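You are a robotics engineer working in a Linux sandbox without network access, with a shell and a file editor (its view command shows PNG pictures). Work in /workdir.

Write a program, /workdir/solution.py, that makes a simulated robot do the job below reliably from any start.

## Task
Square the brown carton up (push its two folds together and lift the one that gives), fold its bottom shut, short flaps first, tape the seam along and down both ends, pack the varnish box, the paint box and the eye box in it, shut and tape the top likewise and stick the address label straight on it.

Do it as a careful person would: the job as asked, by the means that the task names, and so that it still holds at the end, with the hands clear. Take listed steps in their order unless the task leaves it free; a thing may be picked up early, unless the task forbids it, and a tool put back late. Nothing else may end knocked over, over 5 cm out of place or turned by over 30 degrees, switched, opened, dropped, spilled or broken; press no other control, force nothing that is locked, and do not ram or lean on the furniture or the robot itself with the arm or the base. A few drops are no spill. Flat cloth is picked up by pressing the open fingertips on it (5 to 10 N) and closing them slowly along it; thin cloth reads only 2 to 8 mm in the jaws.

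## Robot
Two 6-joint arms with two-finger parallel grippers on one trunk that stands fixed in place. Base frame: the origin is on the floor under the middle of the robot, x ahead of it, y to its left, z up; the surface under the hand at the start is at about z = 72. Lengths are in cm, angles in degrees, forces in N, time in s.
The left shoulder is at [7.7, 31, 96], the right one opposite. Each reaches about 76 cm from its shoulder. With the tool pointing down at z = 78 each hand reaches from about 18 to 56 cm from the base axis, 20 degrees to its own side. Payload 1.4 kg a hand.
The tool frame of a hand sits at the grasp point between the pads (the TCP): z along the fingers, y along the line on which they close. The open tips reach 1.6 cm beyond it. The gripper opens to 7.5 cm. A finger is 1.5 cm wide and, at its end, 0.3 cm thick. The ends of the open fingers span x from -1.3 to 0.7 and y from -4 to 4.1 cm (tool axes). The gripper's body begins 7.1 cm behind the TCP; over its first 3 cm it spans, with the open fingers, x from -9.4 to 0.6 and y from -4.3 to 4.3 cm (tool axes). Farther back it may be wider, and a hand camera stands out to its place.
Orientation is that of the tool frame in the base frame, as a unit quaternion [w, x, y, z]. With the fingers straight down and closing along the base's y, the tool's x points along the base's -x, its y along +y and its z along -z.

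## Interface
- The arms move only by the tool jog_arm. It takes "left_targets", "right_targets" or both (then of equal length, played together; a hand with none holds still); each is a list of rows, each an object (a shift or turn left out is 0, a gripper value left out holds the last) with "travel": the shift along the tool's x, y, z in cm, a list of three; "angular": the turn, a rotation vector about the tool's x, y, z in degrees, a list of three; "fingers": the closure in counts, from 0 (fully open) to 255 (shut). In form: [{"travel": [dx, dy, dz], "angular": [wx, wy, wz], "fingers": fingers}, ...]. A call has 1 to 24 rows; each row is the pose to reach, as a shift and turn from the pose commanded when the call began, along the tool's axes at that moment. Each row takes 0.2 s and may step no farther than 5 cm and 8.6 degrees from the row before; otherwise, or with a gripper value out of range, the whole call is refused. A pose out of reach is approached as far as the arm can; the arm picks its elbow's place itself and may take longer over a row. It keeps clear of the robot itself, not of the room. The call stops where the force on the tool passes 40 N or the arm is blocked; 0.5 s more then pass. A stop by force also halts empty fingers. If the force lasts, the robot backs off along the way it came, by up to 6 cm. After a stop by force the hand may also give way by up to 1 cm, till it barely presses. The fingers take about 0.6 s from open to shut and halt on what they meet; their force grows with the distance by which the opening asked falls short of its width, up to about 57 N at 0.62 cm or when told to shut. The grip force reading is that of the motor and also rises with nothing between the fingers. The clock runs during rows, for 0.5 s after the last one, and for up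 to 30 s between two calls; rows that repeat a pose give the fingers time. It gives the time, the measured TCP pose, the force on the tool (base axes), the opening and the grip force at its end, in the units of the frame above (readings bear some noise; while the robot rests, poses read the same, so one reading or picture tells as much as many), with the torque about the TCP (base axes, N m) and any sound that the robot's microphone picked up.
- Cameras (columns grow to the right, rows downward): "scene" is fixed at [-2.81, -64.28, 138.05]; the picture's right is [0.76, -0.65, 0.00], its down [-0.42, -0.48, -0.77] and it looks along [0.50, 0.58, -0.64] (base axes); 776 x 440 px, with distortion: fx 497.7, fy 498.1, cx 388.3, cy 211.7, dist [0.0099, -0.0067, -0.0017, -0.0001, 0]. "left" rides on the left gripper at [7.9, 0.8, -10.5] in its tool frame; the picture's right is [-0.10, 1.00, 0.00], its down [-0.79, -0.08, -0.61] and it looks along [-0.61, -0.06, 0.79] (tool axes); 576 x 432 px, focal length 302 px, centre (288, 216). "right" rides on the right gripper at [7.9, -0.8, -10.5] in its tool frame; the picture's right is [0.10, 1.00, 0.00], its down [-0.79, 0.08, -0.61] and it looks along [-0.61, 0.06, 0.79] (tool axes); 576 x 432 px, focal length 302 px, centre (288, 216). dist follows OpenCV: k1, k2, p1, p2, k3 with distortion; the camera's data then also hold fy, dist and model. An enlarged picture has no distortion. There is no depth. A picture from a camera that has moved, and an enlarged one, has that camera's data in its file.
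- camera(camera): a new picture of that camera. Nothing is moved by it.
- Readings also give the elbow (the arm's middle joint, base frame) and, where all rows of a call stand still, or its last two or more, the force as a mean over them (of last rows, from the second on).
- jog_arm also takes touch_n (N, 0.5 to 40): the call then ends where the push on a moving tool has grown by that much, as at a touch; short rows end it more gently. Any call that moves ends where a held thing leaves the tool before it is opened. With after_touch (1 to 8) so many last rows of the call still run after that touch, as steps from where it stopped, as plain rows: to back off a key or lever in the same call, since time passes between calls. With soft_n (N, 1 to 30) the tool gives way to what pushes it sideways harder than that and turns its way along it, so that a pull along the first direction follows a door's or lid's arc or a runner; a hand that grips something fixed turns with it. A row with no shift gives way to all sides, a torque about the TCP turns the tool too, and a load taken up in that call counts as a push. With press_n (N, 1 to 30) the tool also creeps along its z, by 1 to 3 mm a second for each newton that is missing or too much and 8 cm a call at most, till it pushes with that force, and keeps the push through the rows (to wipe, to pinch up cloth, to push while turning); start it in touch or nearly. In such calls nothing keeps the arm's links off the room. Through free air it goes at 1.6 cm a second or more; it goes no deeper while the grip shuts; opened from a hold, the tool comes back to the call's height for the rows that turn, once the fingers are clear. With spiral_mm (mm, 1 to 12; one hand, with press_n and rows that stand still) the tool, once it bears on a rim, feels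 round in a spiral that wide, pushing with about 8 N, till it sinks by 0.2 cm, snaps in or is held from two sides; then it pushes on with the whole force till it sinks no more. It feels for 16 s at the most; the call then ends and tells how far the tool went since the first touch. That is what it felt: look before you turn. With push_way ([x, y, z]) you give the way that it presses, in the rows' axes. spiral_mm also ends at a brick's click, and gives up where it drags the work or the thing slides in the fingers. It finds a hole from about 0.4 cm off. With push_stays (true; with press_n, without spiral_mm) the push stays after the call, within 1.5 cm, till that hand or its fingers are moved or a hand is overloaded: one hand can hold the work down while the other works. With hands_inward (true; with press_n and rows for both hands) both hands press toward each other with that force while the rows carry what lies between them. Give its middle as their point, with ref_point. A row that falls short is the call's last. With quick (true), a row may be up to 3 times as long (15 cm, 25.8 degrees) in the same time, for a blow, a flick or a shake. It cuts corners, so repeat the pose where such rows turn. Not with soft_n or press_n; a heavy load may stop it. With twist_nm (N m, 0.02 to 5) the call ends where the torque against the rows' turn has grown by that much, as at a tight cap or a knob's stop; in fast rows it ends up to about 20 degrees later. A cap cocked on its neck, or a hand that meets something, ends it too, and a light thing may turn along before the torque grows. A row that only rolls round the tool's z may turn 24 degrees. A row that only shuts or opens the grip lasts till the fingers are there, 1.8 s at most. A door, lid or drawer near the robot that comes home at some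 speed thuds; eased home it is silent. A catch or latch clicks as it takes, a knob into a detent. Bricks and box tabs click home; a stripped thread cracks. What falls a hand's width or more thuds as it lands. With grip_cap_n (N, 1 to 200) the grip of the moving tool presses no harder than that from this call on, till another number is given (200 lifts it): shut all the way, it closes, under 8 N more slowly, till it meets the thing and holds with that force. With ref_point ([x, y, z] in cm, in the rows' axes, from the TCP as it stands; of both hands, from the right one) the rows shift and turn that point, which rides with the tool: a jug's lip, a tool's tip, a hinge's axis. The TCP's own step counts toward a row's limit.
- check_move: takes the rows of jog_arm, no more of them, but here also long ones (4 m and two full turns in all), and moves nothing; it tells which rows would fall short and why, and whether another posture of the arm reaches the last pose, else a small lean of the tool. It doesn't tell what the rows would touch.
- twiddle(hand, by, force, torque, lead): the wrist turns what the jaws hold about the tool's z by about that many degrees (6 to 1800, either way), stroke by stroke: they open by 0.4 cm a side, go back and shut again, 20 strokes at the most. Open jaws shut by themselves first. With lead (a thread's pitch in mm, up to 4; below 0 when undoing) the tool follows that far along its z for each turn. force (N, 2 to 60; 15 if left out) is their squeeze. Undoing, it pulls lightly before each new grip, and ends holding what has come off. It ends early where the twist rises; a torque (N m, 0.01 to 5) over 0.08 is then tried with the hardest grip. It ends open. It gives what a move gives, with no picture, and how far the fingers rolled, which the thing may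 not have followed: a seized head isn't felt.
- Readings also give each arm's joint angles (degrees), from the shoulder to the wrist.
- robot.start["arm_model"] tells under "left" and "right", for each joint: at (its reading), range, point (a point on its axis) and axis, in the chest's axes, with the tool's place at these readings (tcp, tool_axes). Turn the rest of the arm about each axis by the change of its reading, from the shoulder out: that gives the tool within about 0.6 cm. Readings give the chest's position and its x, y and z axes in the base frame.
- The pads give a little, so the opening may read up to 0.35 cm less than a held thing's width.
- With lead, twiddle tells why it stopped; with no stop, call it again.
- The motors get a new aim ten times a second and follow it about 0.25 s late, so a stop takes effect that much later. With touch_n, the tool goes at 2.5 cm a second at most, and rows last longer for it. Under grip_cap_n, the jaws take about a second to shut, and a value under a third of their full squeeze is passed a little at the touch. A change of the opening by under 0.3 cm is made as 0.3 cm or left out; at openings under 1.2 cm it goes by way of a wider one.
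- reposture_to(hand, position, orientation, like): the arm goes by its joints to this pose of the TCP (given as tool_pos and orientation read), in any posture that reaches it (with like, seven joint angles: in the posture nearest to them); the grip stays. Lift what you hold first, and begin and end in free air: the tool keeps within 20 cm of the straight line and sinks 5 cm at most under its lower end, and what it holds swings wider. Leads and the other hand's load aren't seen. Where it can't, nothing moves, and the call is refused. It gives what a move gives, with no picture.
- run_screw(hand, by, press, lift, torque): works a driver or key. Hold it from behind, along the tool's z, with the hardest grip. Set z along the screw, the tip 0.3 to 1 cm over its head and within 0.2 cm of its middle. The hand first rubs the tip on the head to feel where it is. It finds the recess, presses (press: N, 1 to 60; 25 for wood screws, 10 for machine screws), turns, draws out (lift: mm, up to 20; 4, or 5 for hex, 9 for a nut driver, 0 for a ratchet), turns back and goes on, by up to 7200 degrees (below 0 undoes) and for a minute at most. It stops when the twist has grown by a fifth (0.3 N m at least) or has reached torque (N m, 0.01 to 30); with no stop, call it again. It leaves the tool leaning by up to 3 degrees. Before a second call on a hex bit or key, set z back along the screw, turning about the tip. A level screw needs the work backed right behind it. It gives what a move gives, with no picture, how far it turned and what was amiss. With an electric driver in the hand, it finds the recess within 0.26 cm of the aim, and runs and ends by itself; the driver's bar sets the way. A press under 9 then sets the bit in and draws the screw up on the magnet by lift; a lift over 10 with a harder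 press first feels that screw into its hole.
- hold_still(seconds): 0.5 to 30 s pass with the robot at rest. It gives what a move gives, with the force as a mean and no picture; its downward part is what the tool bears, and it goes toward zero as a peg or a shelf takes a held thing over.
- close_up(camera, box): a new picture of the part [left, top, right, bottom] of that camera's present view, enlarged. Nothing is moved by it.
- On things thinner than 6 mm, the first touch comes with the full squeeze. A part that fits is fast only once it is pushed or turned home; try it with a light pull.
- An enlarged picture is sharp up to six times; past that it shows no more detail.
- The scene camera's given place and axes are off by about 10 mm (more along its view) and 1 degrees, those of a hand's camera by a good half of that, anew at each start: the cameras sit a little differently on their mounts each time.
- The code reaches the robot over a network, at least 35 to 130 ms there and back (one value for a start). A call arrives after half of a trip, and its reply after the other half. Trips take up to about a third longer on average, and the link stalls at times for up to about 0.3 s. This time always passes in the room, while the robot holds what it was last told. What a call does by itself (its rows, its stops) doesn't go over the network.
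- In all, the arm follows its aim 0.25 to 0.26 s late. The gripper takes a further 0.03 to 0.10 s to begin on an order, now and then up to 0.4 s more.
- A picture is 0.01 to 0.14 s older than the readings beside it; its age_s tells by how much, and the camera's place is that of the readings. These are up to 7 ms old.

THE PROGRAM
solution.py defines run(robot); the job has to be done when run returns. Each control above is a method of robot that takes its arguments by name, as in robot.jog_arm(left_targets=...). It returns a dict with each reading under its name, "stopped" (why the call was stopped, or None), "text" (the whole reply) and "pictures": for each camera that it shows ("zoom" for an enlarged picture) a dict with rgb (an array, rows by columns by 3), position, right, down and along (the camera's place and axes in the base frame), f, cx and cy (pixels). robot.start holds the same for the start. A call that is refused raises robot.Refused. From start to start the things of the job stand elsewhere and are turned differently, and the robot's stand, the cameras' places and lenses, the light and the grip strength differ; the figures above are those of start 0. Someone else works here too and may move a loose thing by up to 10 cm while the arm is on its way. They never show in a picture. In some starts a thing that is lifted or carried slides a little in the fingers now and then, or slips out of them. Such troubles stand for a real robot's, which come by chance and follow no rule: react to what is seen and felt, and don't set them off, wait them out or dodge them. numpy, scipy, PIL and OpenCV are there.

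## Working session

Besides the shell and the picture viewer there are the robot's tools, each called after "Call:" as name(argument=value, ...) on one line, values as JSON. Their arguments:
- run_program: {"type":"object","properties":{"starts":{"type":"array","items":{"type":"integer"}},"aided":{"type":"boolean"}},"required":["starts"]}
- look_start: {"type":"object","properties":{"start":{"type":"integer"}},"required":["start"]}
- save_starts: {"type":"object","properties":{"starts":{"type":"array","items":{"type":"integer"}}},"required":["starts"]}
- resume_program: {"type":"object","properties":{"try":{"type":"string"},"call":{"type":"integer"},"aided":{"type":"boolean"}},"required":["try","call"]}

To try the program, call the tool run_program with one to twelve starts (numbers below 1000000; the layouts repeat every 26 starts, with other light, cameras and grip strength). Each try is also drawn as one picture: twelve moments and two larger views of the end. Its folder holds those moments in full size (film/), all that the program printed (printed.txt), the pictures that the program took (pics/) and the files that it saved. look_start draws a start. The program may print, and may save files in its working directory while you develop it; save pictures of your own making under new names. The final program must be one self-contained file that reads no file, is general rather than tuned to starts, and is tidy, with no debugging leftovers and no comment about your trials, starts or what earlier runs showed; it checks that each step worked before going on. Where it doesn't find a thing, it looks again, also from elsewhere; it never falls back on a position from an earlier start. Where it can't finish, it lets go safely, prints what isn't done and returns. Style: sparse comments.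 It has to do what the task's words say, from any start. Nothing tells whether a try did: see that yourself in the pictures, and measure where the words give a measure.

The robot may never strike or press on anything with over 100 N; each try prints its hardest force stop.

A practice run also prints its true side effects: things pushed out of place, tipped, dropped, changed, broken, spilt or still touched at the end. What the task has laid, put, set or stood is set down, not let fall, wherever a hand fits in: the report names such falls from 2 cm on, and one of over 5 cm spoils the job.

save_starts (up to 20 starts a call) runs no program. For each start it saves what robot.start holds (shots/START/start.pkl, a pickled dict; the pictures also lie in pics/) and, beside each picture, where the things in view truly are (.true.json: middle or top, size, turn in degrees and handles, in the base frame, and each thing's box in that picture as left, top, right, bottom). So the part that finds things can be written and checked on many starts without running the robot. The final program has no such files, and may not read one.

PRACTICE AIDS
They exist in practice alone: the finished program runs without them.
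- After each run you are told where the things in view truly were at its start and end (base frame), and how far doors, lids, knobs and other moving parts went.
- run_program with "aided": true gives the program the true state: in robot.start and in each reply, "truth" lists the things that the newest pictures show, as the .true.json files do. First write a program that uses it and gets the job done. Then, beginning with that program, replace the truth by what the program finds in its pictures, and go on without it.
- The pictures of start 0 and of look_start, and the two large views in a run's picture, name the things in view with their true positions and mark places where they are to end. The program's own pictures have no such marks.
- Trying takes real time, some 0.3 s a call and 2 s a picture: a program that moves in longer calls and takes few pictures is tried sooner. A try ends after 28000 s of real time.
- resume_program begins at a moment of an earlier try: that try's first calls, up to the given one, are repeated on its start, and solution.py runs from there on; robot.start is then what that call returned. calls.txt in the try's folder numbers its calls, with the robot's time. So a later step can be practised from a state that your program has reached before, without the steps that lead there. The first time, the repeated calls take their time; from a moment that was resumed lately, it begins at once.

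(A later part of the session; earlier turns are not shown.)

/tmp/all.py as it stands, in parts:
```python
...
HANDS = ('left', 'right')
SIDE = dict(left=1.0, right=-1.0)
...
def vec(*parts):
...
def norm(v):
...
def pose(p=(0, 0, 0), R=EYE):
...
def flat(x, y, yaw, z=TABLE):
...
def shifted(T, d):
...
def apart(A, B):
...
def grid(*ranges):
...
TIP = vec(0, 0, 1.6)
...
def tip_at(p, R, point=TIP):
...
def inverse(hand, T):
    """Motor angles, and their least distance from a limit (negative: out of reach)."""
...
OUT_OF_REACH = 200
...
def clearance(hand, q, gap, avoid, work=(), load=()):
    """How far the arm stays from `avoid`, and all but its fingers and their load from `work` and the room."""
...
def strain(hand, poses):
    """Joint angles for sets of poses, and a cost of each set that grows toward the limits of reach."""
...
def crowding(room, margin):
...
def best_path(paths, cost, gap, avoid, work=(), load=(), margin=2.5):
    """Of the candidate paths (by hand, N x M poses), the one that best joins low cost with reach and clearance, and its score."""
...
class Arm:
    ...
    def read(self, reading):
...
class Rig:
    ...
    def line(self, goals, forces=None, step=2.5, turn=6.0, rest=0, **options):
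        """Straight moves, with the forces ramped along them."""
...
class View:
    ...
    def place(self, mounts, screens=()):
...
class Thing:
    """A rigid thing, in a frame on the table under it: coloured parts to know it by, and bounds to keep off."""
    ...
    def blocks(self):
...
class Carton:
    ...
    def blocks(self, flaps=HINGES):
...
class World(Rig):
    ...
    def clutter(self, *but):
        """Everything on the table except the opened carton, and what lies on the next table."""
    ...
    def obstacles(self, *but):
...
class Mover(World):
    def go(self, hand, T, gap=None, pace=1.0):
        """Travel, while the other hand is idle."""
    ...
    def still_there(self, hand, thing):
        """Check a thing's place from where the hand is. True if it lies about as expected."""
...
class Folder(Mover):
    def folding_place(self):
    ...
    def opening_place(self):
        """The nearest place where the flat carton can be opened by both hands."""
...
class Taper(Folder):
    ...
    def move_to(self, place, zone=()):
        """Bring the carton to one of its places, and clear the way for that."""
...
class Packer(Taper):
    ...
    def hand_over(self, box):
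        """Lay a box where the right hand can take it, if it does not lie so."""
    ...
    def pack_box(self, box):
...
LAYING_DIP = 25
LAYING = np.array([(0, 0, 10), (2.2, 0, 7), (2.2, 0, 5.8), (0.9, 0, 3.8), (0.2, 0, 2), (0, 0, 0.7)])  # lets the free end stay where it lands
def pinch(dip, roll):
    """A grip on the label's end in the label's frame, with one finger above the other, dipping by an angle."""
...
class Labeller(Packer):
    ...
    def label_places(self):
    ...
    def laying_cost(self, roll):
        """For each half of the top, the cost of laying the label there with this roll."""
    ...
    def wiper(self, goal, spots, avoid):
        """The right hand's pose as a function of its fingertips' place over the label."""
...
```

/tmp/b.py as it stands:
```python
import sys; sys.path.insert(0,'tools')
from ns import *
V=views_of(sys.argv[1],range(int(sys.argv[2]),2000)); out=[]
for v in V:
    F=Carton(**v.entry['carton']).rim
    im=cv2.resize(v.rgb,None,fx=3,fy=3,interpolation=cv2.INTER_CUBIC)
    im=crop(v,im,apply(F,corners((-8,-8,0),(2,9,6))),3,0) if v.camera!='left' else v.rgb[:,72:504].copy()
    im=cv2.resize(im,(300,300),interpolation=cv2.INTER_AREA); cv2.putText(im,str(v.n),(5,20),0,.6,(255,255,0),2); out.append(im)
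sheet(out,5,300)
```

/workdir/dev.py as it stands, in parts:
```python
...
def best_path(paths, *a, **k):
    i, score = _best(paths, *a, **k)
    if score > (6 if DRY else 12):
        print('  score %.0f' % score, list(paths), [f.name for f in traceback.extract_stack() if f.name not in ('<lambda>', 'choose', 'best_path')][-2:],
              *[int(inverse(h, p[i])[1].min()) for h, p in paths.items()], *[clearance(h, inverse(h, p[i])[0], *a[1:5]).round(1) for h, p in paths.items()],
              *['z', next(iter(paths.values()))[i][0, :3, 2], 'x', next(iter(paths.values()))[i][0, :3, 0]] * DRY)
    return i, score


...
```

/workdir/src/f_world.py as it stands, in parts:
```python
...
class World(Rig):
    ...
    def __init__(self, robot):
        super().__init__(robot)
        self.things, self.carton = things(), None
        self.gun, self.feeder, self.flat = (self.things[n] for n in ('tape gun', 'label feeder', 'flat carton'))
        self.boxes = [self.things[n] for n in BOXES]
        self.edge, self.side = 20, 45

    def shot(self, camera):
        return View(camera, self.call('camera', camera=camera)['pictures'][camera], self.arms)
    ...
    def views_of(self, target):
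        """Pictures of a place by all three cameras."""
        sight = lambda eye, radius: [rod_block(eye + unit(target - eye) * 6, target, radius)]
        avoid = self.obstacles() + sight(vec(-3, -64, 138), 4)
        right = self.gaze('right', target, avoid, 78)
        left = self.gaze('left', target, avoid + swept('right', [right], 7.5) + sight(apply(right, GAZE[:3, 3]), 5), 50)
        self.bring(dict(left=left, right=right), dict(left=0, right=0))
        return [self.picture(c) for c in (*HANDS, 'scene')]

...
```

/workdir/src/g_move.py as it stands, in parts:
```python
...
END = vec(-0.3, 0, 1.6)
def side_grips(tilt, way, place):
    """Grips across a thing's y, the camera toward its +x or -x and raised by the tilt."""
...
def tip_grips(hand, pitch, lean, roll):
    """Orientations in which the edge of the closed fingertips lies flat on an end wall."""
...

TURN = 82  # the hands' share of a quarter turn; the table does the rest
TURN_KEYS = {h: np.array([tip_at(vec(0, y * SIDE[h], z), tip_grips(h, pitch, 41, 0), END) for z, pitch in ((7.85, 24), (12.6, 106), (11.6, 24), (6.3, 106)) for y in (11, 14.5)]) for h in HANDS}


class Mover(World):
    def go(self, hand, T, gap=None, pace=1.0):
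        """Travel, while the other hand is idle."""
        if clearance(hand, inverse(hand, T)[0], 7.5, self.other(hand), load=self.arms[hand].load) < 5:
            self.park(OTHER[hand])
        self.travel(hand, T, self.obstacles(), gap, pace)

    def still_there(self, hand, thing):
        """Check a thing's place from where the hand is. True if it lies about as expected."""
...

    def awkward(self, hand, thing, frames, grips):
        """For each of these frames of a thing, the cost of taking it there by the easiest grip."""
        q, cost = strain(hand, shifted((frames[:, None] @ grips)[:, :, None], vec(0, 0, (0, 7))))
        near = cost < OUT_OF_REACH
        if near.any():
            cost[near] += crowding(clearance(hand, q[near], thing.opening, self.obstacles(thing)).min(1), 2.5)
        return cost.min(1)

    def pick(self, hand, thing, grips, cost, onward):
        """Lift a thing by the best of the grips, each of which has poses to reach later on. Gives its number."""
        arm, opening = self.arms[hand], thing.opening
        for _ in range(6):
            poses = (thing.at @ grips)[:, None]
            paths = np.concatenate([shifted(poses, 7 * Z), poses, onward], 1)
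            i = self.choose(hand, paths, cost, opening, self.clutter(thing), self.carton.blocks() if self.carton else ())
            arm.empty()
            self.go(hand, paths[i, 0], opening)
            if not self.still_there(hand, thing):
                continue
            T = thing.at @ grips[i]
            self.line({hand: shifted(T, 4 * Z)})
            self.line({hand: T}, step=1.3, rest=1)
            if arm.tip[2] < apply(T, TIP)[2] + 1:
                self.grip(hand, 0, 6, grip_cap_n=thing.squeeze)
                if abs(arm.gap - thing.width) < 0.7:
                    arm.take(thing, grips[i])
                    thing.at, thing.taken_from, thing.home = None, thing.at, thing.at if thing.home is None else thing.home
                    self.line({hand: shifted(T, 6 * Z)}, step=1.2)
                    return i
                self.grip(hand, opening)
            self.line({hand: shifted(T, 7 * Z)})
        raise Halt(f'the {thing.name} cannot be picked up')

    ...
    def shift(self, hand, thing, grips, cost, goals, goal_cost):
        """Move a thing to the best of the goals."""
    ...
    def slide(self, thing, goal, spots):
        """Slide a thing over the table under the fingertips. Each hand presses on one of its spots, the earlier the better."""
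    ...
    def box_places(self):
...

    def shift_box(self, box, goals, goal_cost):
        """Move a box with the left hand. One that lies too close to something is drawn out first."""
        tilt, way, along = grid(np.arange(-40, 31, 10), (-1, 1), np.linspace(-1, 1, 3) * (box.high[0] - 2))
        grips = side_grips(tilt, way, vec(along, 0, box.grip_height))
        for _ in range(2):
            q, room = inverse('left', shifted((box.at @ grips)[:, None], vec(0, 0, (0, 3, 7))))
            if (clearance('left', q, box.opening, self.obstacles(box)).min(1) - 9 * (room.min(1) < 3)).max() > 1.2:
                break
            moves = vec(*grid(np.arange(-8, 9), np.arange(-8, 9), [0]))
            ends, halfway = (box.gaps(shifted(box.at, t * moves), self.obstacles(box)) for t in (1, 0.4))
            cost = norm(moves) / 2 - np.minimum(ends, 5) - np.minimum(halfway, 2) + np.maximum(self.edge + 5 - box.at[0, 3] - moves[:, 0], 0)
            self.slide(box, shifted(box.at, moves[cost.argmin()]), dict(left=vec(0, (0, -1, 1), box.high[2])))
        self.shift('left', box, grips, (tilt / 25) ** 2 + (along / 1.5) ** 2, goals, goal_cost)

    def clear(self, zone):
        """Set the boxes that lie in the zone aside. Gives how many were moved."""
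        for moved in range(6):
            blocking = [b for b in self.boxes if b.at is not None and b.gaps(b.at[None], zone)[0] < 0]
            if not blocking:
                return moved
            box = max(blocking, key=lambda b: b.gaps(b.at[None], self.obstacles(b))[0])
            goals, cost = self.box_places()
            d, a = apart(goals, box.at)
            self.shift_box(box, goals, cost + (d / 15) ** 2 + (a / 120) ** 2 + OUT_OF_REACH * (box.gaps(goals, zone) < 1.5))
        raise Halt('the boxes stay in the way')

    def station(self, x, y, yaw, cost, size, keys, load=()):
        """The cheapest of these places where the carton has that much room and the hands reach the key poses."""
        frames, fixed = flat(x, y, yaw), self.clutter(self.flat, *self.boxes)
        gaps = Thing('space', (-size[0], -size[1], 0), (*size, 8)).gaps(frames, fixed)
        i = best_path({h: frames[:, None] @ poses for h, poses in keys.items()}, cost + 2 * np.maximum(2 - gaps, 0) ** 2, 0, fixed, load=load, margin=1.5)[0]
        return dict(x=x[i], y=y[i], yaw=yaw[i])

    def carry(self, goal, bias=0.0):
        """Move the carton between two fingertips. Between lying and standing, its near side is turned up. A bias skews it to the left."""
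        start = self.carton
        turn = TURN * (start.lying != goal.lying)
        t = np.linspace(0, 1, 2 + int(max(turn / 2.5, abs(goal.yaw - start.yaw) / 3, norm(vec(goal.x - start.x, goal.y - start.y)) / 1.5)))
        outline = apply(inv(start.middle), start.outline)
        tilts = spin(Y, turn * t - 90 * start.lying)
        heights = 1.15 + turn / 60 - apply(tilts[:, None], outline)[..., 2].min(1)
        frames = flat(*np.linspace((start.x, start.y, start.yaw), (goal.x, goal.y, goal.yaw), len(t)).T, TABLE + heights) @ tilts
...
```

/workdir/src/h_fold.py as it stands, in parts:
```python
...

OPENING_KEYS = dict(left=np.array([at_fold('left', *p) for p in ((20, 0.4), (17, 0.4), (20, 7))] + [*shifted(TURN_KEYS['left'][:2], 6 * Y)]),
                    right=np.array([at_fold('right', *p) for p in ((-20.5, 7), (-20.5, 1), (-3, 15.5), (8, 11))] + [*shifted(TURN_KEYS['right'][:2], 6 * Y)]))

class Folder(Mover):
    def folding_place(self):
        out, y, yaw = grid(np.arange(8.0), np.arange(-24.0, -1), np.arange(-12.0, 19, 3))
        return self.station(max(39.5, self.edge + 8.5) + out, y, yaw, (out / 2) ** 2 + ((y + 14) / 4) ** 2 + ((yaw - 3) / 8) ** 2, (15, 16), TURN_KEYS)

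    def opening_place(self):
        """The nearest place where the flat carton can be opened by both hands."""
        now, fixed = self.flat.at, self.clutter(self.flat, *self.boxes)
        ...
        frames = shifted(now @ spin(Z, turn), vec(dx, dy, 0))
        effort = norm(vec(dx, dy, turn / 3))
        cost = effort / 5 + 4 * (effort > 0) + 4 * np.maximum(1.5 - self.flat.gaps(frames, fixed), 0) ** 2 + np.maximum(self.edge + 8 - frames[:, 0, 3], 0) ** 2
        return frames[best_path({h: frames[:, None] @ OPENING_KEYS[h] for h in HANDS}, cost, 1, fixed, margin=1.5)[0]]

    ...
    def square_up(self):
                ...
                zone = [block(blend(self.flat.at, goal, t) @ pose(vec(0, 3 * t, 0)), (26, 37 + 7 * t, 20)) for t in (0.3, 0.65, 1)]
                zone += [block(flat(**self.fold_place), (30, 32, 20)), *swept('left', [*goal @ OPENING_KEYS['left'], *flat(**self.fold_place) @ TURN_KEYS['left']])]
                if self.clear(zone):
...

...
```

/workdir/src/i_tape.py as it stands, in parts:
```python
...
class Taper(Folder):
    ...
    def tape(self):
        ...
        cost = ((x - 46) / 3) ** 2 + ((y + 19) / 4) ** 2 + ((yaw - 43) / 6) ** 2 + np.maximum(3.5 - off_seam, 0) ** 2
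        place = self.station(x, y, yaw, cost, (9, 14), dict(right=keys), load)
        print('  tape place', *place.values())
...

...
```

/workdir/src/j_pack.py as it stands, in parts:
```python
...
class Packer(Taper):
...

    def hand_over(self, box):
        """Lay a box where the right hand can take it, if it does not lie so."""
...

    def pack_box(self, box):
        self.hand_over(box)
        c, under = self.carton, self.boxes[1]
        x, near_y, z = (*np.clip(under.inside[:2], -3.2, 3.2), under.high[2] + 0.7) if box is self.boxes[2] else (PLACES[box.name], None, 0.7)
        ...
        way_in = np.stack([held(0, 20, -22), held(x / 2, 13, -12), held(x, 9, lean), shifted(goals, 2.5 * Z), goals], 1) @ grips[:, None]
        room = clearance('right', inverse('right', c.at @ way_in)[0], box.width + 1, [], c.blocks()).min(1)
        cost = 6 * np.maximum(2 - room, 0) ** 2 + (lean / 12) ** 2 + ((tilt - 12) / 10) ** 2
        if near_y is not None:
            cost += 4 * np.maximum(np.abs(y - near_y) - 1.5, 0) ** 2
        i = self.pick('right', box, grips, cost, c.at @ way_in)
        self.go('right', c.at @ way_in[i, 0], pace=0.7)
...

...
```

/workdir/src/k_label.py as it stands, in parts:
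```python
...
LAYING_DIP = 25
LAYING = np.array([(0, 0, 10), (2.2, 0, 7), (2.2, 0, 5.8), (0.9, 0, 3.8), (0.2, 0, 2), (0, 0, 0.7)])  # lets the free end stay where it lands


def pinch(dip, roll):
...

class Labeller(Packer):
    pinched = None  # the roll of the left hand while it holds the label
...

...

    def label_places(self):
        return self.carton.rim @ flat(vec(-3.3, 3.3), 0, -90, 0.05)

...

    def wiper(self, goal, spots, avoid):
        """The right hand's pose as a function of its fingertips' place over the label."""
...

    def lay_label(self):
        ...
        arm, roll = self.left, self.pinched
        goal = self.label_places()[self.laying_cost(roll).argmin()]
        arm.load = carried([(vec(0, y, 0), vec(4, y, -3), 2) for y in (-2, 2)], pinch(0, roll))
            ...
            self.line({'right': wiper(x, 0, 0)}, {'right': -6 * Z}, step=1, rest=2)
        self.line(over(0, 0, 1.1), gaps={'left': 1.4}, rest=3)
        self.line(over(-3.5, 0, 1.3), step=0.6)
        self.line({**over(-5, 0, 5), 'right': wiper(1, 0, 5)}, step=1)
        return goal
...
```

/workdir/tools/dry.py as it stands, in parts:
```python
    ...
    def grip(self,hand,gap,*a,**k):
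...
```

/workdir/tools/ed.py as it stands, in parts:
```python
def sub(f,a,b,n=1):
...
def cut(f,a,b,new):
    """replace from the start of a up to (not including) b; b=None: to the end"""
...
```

```bash
cd /workdir && cat tools/ed.py && cat > /tmp/e1.py <<'E'
from ed import *
sub('f_world', "        self.edge, self.side = 20, 45\n", "        self.edge, self.side = 20, 45\n        self.overhead = vec(*robot.start['pictures']['scene']['position'])\n")
sub('f_world', "sight(vec(-3, -64, 138), 4)", "sight(self.overhead, 4)")
cut('g_move', "    def awkward(", "    def pick(", '''    def awkward(self, hand, thing, frames, grips, grip_cost=0.0):
        """For each of these frames of a thing, the cost of taking it there by the easiest grip."""
        q, cost = strain(hand, shifted((frames[:, None] @ grips)[:, :, None], vec(0, 0, (0, 7))))
        near = cost < OUT_OF_REACH
        if near.any():
            cost[near] += crowding(clearance(hand, q[near], thing.opening, self.obstacles(thing)).min(1), 2.5)
        return (cost + grip_cost).min(1)

''')
cut('g_move', "    def shift_box(", "    def clear(", '''    def shift_box(self, box, goals, goal_cost):
        """Move a box with the left hand. One that lies too far away or too close to something is drawn out first."""
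        tilt, way, along = grid(np.arange(-40, 31, 10), (-1, 1), np.linspace(-1, 1, 3) * (box.high[0] - 2))
        grips, grip_cost = side_grips(tilt, way, vec(along, 0, box.grip_height)), (tilt / 25) ** 2 + (along / 1.5) ** 2
        moves = vec(*grid(np.arange(-10, 11, 2), np.arange(-10, 11, 2), [0]))
        for _ in range(2):
            ends = shifted(box.at, moves)
            gaps = np.array([box.gaps(shifted(box.at, t * moves), self.obstacles(box)) for t in (0, 0.3, 0.65, 1)])
            cost = self.awkward('left', box, ends, grips, grip_cost) + norm(moves) / 3 + 30 * np.maximum(np.minimum(gaps[0], 1.5) - gaps.min(0), 0)
            cost += (norm(moves) > 0) * (6 + 5 * np.maximum(self.edge + 5 - ends[:, 0, 3], 0))
            if not moves[cost.argmin()].any():
                break
            self.slide(box, ends[cost.argmin()], dict(left=vec(0, (0, -1, 1), box.high[2])))
        self.shift('left', box, grips, grip_cost, goals, goal_cost)

''')
cut('g_move', "    def station(", "    def carry(", '''    def station(self, x, y, yaw, cost, depth, keys, load=()):
        """The cheapest of these places where the carton, so deep, has room and the hands reach the key poses."""
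        frames, fixed = flat(x, y, yaw), self.clutter(self.flat, *self.boxes)
        gaps = Thing('space', (-depth / 2, -11, 0), (depth / 2, 11, 8)).gaps(frames, fixed)
        cost = cost + np.maximum(5.5 - gaps, 0) ** 2 + OUT_OF_REACH * (gaps < 1)
        i = best_path({h: frames[:, None] @ poses for h, poses in keys.items()}, cost, 0, fixed, load=load, margin=1.5)[0]
        return dict(x=x[i], y=y[i], yaw=yaw[i])

''')
cut('g_move', "TURN_KEYS = ", "class Mover", '''

def turn_keys(hand, pitch=24):
    """A hand's poses at the ends of the quarter turns, for each first pitch."""
    return np.stack([tip_at(vec(0, y * SIDE[hand], z), tip_grips(hand, pitch + more, 41, 0), END)
                     for z, more in ((7.85, 0), (12.6, TURN), (11.6, 0), (6.3, TURN)) for y in (11, 14.5)], -3)


''')
sub('g_move', "does the rest\n\n\n\ndef", "does the rest\n\n\ndef") if "does the rest\n\n\n\ndef" in open('/workdir/src/g_move.py').read() else None
sub('h_fold', "TURN_KEYS['left'][:2]", "turn_keys('left')[:2]")
sub('h_fold', "TURN_KEYS['right'][:2]", "turn_keys('right')[:2]")
sub('h_fold', "@ TURN_KEYS['left']", "@ turn_keys('left')")
cut('h_fold', "    def folding_place(", "    def opening_place(", '''    def folding_place(self):
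        out, y, yaw, pitch = grid(np.arange(6.0), np.arange(-24.0, -1), np.arange(-12.0, 19, 3), (12, 18, 24))
        cost = (out / 2) ** 2 + ((y + 14) / 4) ** 2 + ((yaw - 3) / 8) ** 2 + ((pitch - 24) / 6) ** 2
        return self.station(max(39.5, self.edge + 8.5) + out, y, yaw, cost, 26, {h: turn_keys(h, pitch) for h in HANDS})

''')
sub('h_fold', "        cost = effort / 5 + 4 * (effort > 0) + 4 * np.maximum(1.5 - self.flat.gaps(frames, fixed), 0) ** 2 + np.maximum(self.edge + 8 - frames[:, 0, 3], 0) ** 2\n",
 "        gaps = self.flat.gaps(frames, fixed)\n        cost = effort / 5 + (effort > 0) * (4 + OUT_OF_REACH * (gaps < 0.3)) + 4 * np.maximum(1.5 - gaps, 0) ** 2 + np.maximum(self.edge + 8 - frames[:, 0, 3], 0) ** 2\n")
sub('i_tape', "cost, (9, 14), dict", "cost, 16, dict")
cut('j_pack', "    def hand_over(", "    def pack_box(", '''    def hand_over(self, box, grips, grip_cost):
        """Lay a box where the right hand can take it, if it does not lie so."""
        for _ in range(3):
            goals, cost = self.box_places()
            strained = self.awkward('right', box, np.concatenate([[box.at], goals]), grips, grip_cost - grip_cost.min())
            if strained[0] < 5:
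                return
            self.shift_box(box, goals, cost + apart(goals, box.at)[0] / 20 + 4 * strained[1:])

''')
sub('j_pack', "        self.hand_over(box)\n", "")
sub('j_pack', "        room = clearance('right', inverse('right', c.at @ way_in)[0], box.width + 1, [], c.blocks()).min(1)\n        cost = 6 * np.maximum(2 - room, 0) ** 2 + (lean / 12) ** 2 + ((tilt - 12) / 10) ** 2\n",
 "        q, cost = strain('right', c.at @ way_in)\n        cost += 6 * np.maximum(2 - clearance('right', q, box.width + 1, [], c.blocks()).min(1), 0) ** 2 + (lean / 12) ** 2 + ((tilt - 12) / 10) ** 2\n")
sub('j_pack', "        i = self.pick('right', box,", "        self.hand_over(box, grips[::len(grips) // 10], cost.reshape(10, -1).min(1))\n        i = self.pick('right', box,")
E
PYTHONPATH=tools python3 /tmp/e1.py && grep -n "TURN" src/*.py | cut -c1-150; cat >> exp/full.py <<'E'
E
python3 tools/b.py exp/full.py && python3 tools/dry.py 2,3 v | grep -v "flank\|^ *\[" | cut -c1-200 | head -120
```

```text
def sub(f,a,b,n=1):
    f=f if '/' in f or f=='dev.py' else __import__('glob').glob('/workdir/src/'+f+'_*')[0]
    s=open(f).read(); assert s.count(a)==n,(f,a[:80],s.count(a)); open(f,'w').write(s.replace(a,b))
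def cut(f,a,b,new):
    """replace from the start of a up to (not including) b; b=None: to the end"""
    f=f if '/' in f or f=='dev.py' else __import__('glob').glob('/workdir/src/'+f+'_*')[0]
    s=open(f).read(); assert s.count(a)==1,(f,a,s.count(a)); i=s.index(a); j=len(s) if b is None else s.index(b,i+1)
    open(f,'w').write(s[:i]+new+s[j:])
--- 2 calls 348 rows 2675 pics 85 cpu 13
== survey call 0 t 0
== square call 0 t 0
  score 67 ['left', 'right'] ['folding_place', 'station'] 10 10 [1.8 1.8 5.4 5.4 5.2 5.4 0.4 1.2] [1.8 1.8 5.4 5.4 5.4 5.4 5.4 5.4] z [ 0.69 -0.66 -0.31] x [-0.41  0.   -0.91]
  score 29 ['left', 'right'] ['square_up', 'opening_place'] 4 24 [3.5 0.6 4.6 1.8 1.8] [5.4 5.4 5.4 2.7 1.8 1.8] z [ 0.11 -0.43 -0.9 ] x [-0.99 -0.16 -0.05]
2 > pick left paint box
8 > release left [56. 26.]
12 > pick left varnish box
19 > release left [40. 32.]
  score 29 ['left', 'right'] ['square_up', 'opening_place'] 4 24 [3.5 0.6 4.6 1.8 1.8] [5.4 5.4 5.4 2.7 1.8 1.8] z [ 0.11 -0.43 -0.9 ] x [-0.99 -0.16 -0.05]
25 > slide flat carton [46.2 -8.2] {'right': array([[  0., -11.,   1.],
  score 68 ['left'] ['f', 'slide'] 34 [-1.4 -1.4 -0.4  1.3] z [ 0.49 -0.41 -0.77] x [-0.74 -0.67 -0.11]
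  score 20 ['left', 'right'] ['square_up', 'opening_place'] 4 24 [3.5 0.6 4.6 1.8 1.8] [5.4 5.4 5.4 2.7 1.8 1.8] z [ 0.11 -0.43 -0.9 ] x [-0.99 -0.16 -0.05]
35 > open_flat 20
== stand call 61 t 0
61 > carry (43.5 -6.0) yaw 0.0 skew 0.0 n0 f0 l0 r0 0.7
== seal1 call 73 t 0
75 > fold right right 110
91 > fold left left 110
108 > trap_short_flaps
  score 12 ['right'] ['trap_short_flaps', 'palm'] 0 [5.4 5.4 5.4] z [ 0.12  0.72 -0.68] x [-0.13  0.69  0.71]
129 > fold right far 90
  tape place 46 -19.0 43.0
147 > carry (46.0 -19.0) yaw 43.0 skew 0.0 n46 f48 l85 r85
158 > pick right tape gun
164 > release right [ 53. -56.]
169 > pick right tape gun
221 > release right [ 53. -56.]
229 > carry (43.5 -6.0) yaw 0.0 skew 0.0 n90 f90 l90 r90
== turn call 240 t 0
240 > carry (43.5 -6.0) yaw 0.0 skew 0.0 n0 f0 l0 r0
252 > carry (43.5 -6.0) yaw 0.0 skew 0.0 n0 f0 l0 r0
== pack call 265 t 0
265 > pick left varnish box
  score 107 ['left'] ['f', 'pick'] 23 [ 5.4  5.4 -0.3 -0.6] z [ 0.09 -0.15 -0.98] x [-0.49  0.85 -0.17]
273 > release left [42. -4.]
277 > slide varnish box [42. -4.] {'left': array([[ 0. ,  0. ,  4.3],
  score 19 ['left'] ['f', 'slide'] 5 [1.2 0.1 0.1 1.2] z [ 0.    0.17 -0.98] x [-0.34 -0.93 -0.16]
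285 > slide varnish box [42. -4.] {'left': array([[ 0. ,  0. ,  4.3],
  score 19 ['left'] ['f', 'slide'] 5 [1.2 0.1 0.1 1.2] z [ 0.    0.17 -0.98] x [-0.34 -0.93 -0.16]
292 > pick left varnish box
  score 105 ['left'] ['f', 'pick'] 20 [ 0.9 -0.6 -0.3 -0.6] z [-0.   -0.17 -0.98] x [ 0.    0.98 -0.17]
  lack 0.8 left ['f', 'pick', 'go']
299 > release left [42. -4.]
303 > slide varnish box [42. -4.] {'left': array([[ 0. ,  0. ,  4.3],
  score 19 ['left'] ['f', 'slide'] 5 [1.2 0.1 0.1 1.2] z [ 0.    0.17 -0.98] x [-0.34 -0.93 -0.16]
311 > slide varnish box [42. -4.] {'left': array([[ 0. ,  0. ,  4.3],
  score 19 ['left'] ['f', 'slide'] 5 [1.2 0.1 0.1 1.2] z [ 0.    0.17 -0.98] x [-0.34 -0.93 -0.16]
318 > pick left varnish box
  score 105 ['left'] ['f', 'pick'] 20 [ 0.9 -0.6 -0.3 -0.6] z [-0.   -0.17 -0.98] x [ 0.    0.98 -0.17]
  lack 0.8 left ['f', 'pick', 'go']
325 > release left [42. -4.]
329 > pick right varnish box
  score 82 ['right'] ['f', 'pick'] 25 [-0.5 -1.3  5.4  4.9  1.5  0.2 -0.8] z [ 0.  0. -1.] x [-0. -1.  0.]
341 > release right [47.1 -5.5] 2.5
348 > pick left paint box
  score 256 ['left'] ['f', 'pick'] 16 [5.4 2.1 1.1 0.6] z [-0.   -0.5  -0.87] x [ 0.    0.87 -0.5 ]
TROUBLE 348 the left hand cannot reach its work ['hand_over', 'shift_box', 'shift', 'pick', 'choose']
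CRASH ZeroDivisionError('division by zero') [('attempt', 1963)]
--- 3 calls 337 rows 2602 pics 87 cpu 11
== survey call 0 t 0
== square call 0 t 0
2 > slide paint box [50.9 10.9] {'left': array([[ 0. ,  0. ,  3.2],
10 > pick left paint box
17 > release left [41. 18.]
23 > slide flat carton [ 46.3 -15. ] {'right': array([[  0., -11.,   1.],
33 > open_flat 20
== stand call 59 t 0
59 > carry (39.5 -13.0) yaw 0.0 skew 0.0 n0 f0 l0 r0 0.7
== seal1 call 71 t 0
73 > fold right right 110
90 > fold left left 110
108 > trap_short_flaps
129 > fold right far 90
  tape place 46.0 -19.0 43.0
146 > carry (46.0 -19.0) yaw 43.0 skew 0.0 n46 f48 l85 r85
157 > pick right tape gun
163 > release right [ 50. -54.]
168 > pick right tape gun
220 > release right [ 50. -54.]
227 > carry (39.5 -13.0) yaw 0.0 skew 0.0 n90 f90 l90 r90
== turn call 238 t 0
238 > carry (39.5 -13.0) yaw 0.0 skew 0.0 n0 f0 l0 r0
250 > carry (39.5 -13.0) yaw 0.0 skew 0.0 n0 f0 l0 r0
== pack call 264 t 0
264 > pick left varnish box
270 > release left [35.  8.]
274 > pick right varnish box
  score 25 ['right'] ['f', 'pick'] 26 [5.4 4.  5.4 4.3 1.  0.5 0.4] z [ 0.08 -0.04 -1.  ] x [ 0.86 -0.5   0.09]
285 > release right [ 43.1 -13.5] 2.5
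292 > pick left paint box
298 > release left [37. 16.]
302 > pick right paint box
  score 96 ['right'] ['f', 'pick'] 2 [ 5.4  5.4  5.4  2.2 -0.3 -0.5 -0.8] z [-0.09  0.15 -0.98] x [-0.49  0.85  0.17]
315 > release right [ 36.3 -16. ] 2.5
322 > slide eye box [62.4  4.1] {'left': array([[ 0. ,  0. ,  2.8],
330 > slide eye box [62.4  4.1] {'left': array([[ 0. ,  0. ,  2.8],
337 > pick left eye box
  score 228 ['left'] ['f', 'pick'] -6 [3.  1.4 3.7 3.4] z [ 0.45  0.22 -0.87] x [0.78 0.38 0.5 ]
TROUBLE 337 the left hand cannot reach its work ['hand_over', 'shift_box', 'shift', 'pick', 'choose']
CRASH ZeroDivisionError('division by zero') [('attempt', 1963)]Traceback (most recent call last):
  File "/tmp/e1.py", line 2, in <module>
    sub('f_world', "        self.edge, self.side = 20, 45\n", "        self.edge, self.side = 20, 45\n        self.overhead = vec(*robot.start['pictures']['scene']['position'])\n")
    ~~~^^^^^^^^^^^^^^^^^^^^^^^^^^^^^^^^^^^^^^^^^^^^^^^^^^^^^^^^^^^^^^^^^^^^^^^^^^^^^^^^^^^^^^^^^^^^^^^^^^^^^^^^^^^^^^^^^^^^^^^^^^^^^^^^^^^^^^^^^^^^^^^^^^^^^^^^^^^^^^^^^^^^^^^^^^^^^
  File "/workdir/tools/ed.py", line 2, in sub
    f=f if '/' in f or f=='dev.py' else __import__('glob').glob('/workdir/src/'+f+'_*')[0]
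                                        ~~~~~~~~~~~~~~~~~~~~~~~~~~~~~~~~~~~~~~~~~~~~~~~^^^
IndexError: list index out of range
```

```bash
cd /workdir && sed -i "s/+f+'_\*')/+f[0]+'_*')/" tools/ed.py && PYTHONPATH=tools python3 /tmp/e1.py && python3 tools/b.py exp/full.py && python3 tools/dry.py 2,3 v | grep "score\|lack\|TROUBLE\|CRASH\|^---\|slide\|release l\|stand\|> carry" | sed 's/ yaw/ /; s/skew.*//; s/ z \[.*//; s/{.*//' | cut -c1-170 | head -70
```

```text
--- 2 calls 556 rows 4353 pics 137 cpu 20
  score 12 ['left', 'right'] ['folding_place', 'station'] 13 1 [0.6 0.6 5.4 5.4 4.3 4.3 1.3 0.6] [0.6 0.6 5.4 5.4 4.3 4.3 5.4 5.4]
  score 30 ['left', 'right'] ['square_up', 'opening_place'] 17 2 [-0.1 -0.3  4.8  1.8  1.8] [5.4 0.9 5.4 5.4 1.8 1.8]
3 > slide flat carton [ 41.7 -26.2] 
  score 12 ['left', 'right'] ['square_up', 'opening_place'] 16 7 [1.3 1.1 5.4 1.8 1.8] [5.4 1.9 5.4 5.4 1.8 1.8]
14 > slide flat carton [ 40.2 -26.2] 
  score 8 ['left', 'right'] ['square_up', 'opening_place'] 16 7 [1.3 1.1 5.4 1.8 1.8] [5.4 1.9 5.4 5.4 1.8 1.8]
== stand call 50 t 0
50 > carry (43.5 -20.0)  -3.0 
  score 18 ['left'] ['plan_fold', 'plan_fold'] 9 [5.4 5.4 2.8 1.3 0.7 5.4]
135 > carry (45.0 -20.0)  43.0 
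215 > carry (43.5 -20.0)  -3.0 
227 > carry (43.5 -20.0)  -3.0 
238 > carry (43.5 -20.0)  -3.0 
  score 7 ['left'] ['f', 'pick'] 15 [3.6 1.7 5.1 2.9]
259 > release left [40.  8.]
  score 23 ['right'] ['f', 'pick'] 18 [5.4 5.4 5.4 4.3 1.  0.5 0.5]
289 > release left [40.  8.]
  score 34 ['right'] ['f', 'pick'] 16 [5.4 4.5 5.4 3.6 1.3 0.2 0.2]
318 > release left [40. 10.]
  score 17 ['right'] ['f', 'pick'] 7 [5.4 5.4 5.4 2.2 0.9 0.9 0.7]
  score 6 ['left'] ['views_of', 'gaze'] 50 [4.6]
  score 12 ['left'] ['plan_fold', 'plan_fold'] 4 [5.4 5.4 3.  1.5 0.8 5.4]
416 > carry (46.0 -20.0)  43.0 
485 > carry (43.5 -20.0)  -3.0 
--- 3 calls 576 rows 4530 pics 139 cpu 20
2 > slide paint box [51.9  7.9] 
15 > release left [41. 18.]
21 > slide flat carton [ 46.3 -15. ] 
== stand call 58 t 0
58 > carry (39.5 -13.0)  0.0 
146 > carry (46.0 -19.0)  43.0 
  score 8 ['left'] ['views_of', 'gaze'] 26 [5.]
230 > carry (39.5 -13.0)  0.0 
244 > carry (39.5 -13.0)  0.0 
258 > carry (39.5 -13.0)  0.0 
277 > release left [35.  8.]
  score 25 ['right'] ['f', 'pick'] 26 [5.4 4.  5.4 4.3 1.  0.5 0.4]
306 > release left [37. 12.]
  score 39 ['right'] ['f', 'pick'] 9 [3.9 3.8 5.4 3.6 1.4 0.1 0.1]
330 > slide eye box [54.4  8.1] 
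345 > release left [43.  8.]
  score 21 ['right'] ['f', 'pick'] 7 [5.4 5.3 5.4 2.2 1.1 0.9 0.6]
438 > carry (46.0 -19.0)  43.0 
  score 9 ['left'] ['views_of', 'gaze'] 14 [4.3]
507 > carry (39.5 -13.0)  0.0 
```

```bash
cd /workdir && cat > /tmp/e2.py <<'E'
from ed import *
sub('k', "  # lets the free end stay where it lands\n", "  # lets the free end stay where it lands\nLEAVING = np.array([(0, 0, 1.1), (-3.5, 0, 1.3), (-5, 0, 5)])\n")
cut('k', "    def label_places(", "    def wiper(", '''    def plan_peeling(self, carton):
        """With the carton standing so: a score, the left hand's poses in the feeder's frame, and its roll."""
        dip, roll = grid(np.arange(0, 46, 5), (90, 270))
        grips = pose(vec(-2.6, 0, 7.6)) @ pinch(dip, roll)
        paths = np.stack([grips @ pose(-5 * Z), grips, shifted(grips, vec(-2, 0, 2)), shifted(grips, vec(-4, 0, 9))], 1)
        cost = (dip / 12) ** 2 + [3 * label_place(carton, r)[0] for r in roll]
        i, score = best_path(dict(left=self.feeder.at @ paths), cost, 3, [], self.clutter() + carton.blocks(), margin=1.5)
        return score, paths[i], roll[i]

    def peel_label(self):
        """Pinch the label's free end and draw it off the feeder. The carton is set aside first where that helps."""
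        out, y, yaw = grid(np.arange(5.0), np.arange(-24.0, -17), (10.0, 15, 20))
        aside = self.station(self.fold_place['x'] + out, y, yaw, (out / 2) ** 2 + ((y + 21) / 3) ** 2 + ((yaw - 15) / 5) ** 2, 16, {})
        for _ in range(4):
            if self.plan_peeling(replace(self.carton, **aside))[0] + 4 < self.plan_peeling(self.carton)[0]:
                self.move_to(aside)
            _, path, roll = self.plan_peeling(self.carton)
            self.left.point = TIP
            self.go('left', self.feeder.at @ path[0], 3)
            if self.still_there('left', self.feeder):
                break
        before, on, pulled, lifted = self.feeder.at @ path
        self.line({'left': before})
        self.line({'left': on}, step=1, rest=1)
        self.grip('left', 0, 6, grip_cap_n=15)
        self.pinched = roll
        self.line({'left': pulled}, step=0.7)
        self.line({'left': lifted}, step=1)

''')
sub('k', "class Labeller(Packer):", '''def label_place(carton, roll):
    """The cost and the label's frame for the half of the top where it is laid more easily with this roll."""
    places = carton.rim @ flat(vec(-3.3, 3.3), 0, -90, 0.05)
    cost = strain('left', places[:, None] @ shifted(pinch(LAYING_DIP, roll), np.concatenate([LAYING, LEAVING])))[1] + (0, 0.5)
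    return cost.min(), places[cost.argmin()]


class Labeller(Packer):''')
sub('k', "self.label_places()[self.laying_cost(roll).argmin()]", "label_place(self.carton, roll)[1]")
sub('k', "over(0, 0, 1.1)", "over(*LEAVING[0])")
sub('k', "over(-3.5, 0, 1.3)", "over(*LEAVING[1])")
sub('k', "over(-5, 0, 5)", "over(*LEAVING[2])")
E
PYTHONPATH=tools python3 /tmp/e2.py && sed -i "s/    if score > (6 if DRY else 12):/    if paths and score > (12 if DRY else 12) and traceback.extract_stack()[-2].name != 'plan_peeling':/" dev.py && python3 tools/b.py exp/full.py && time python3 tools/dry.py all > /tmp/dry.txt; grep "TROUBLE\|CRASH\|^---\|lack\|score [0-9][0-9][0-9]\|score [5-9][0-9]" /tmp/dry.txt | sed 's/ z \[.*//; s/ calls.*//' | cut -c1-150 | tr '\n' ' ' | sed 's/--- /\n/g'
```

```text
0 
1   score 285 ['right'] ['tape', 'station'] 25 [5.4 5.4 5.4 5.4 5.4 5.4 5.4 0.  5.4 5.4] 
2 
3 
4 
5 
6 
7 
8 
9 
10 
11 
12 
13 
14 
15 
16 
17   score 274 ['right'] ['f', 'pick'] -17 [5.4 5.4 5.4 5.4] TROUBLE 161 the right hand cannot reach its work ['ready_gun', 'move_gun', 'shift', 'pick', 'choose'] 
18 
19 
20 
21 
22 
23 
24 
25 
real	7m43.415s
user	8m13.930s
sys	0m5.434s
```

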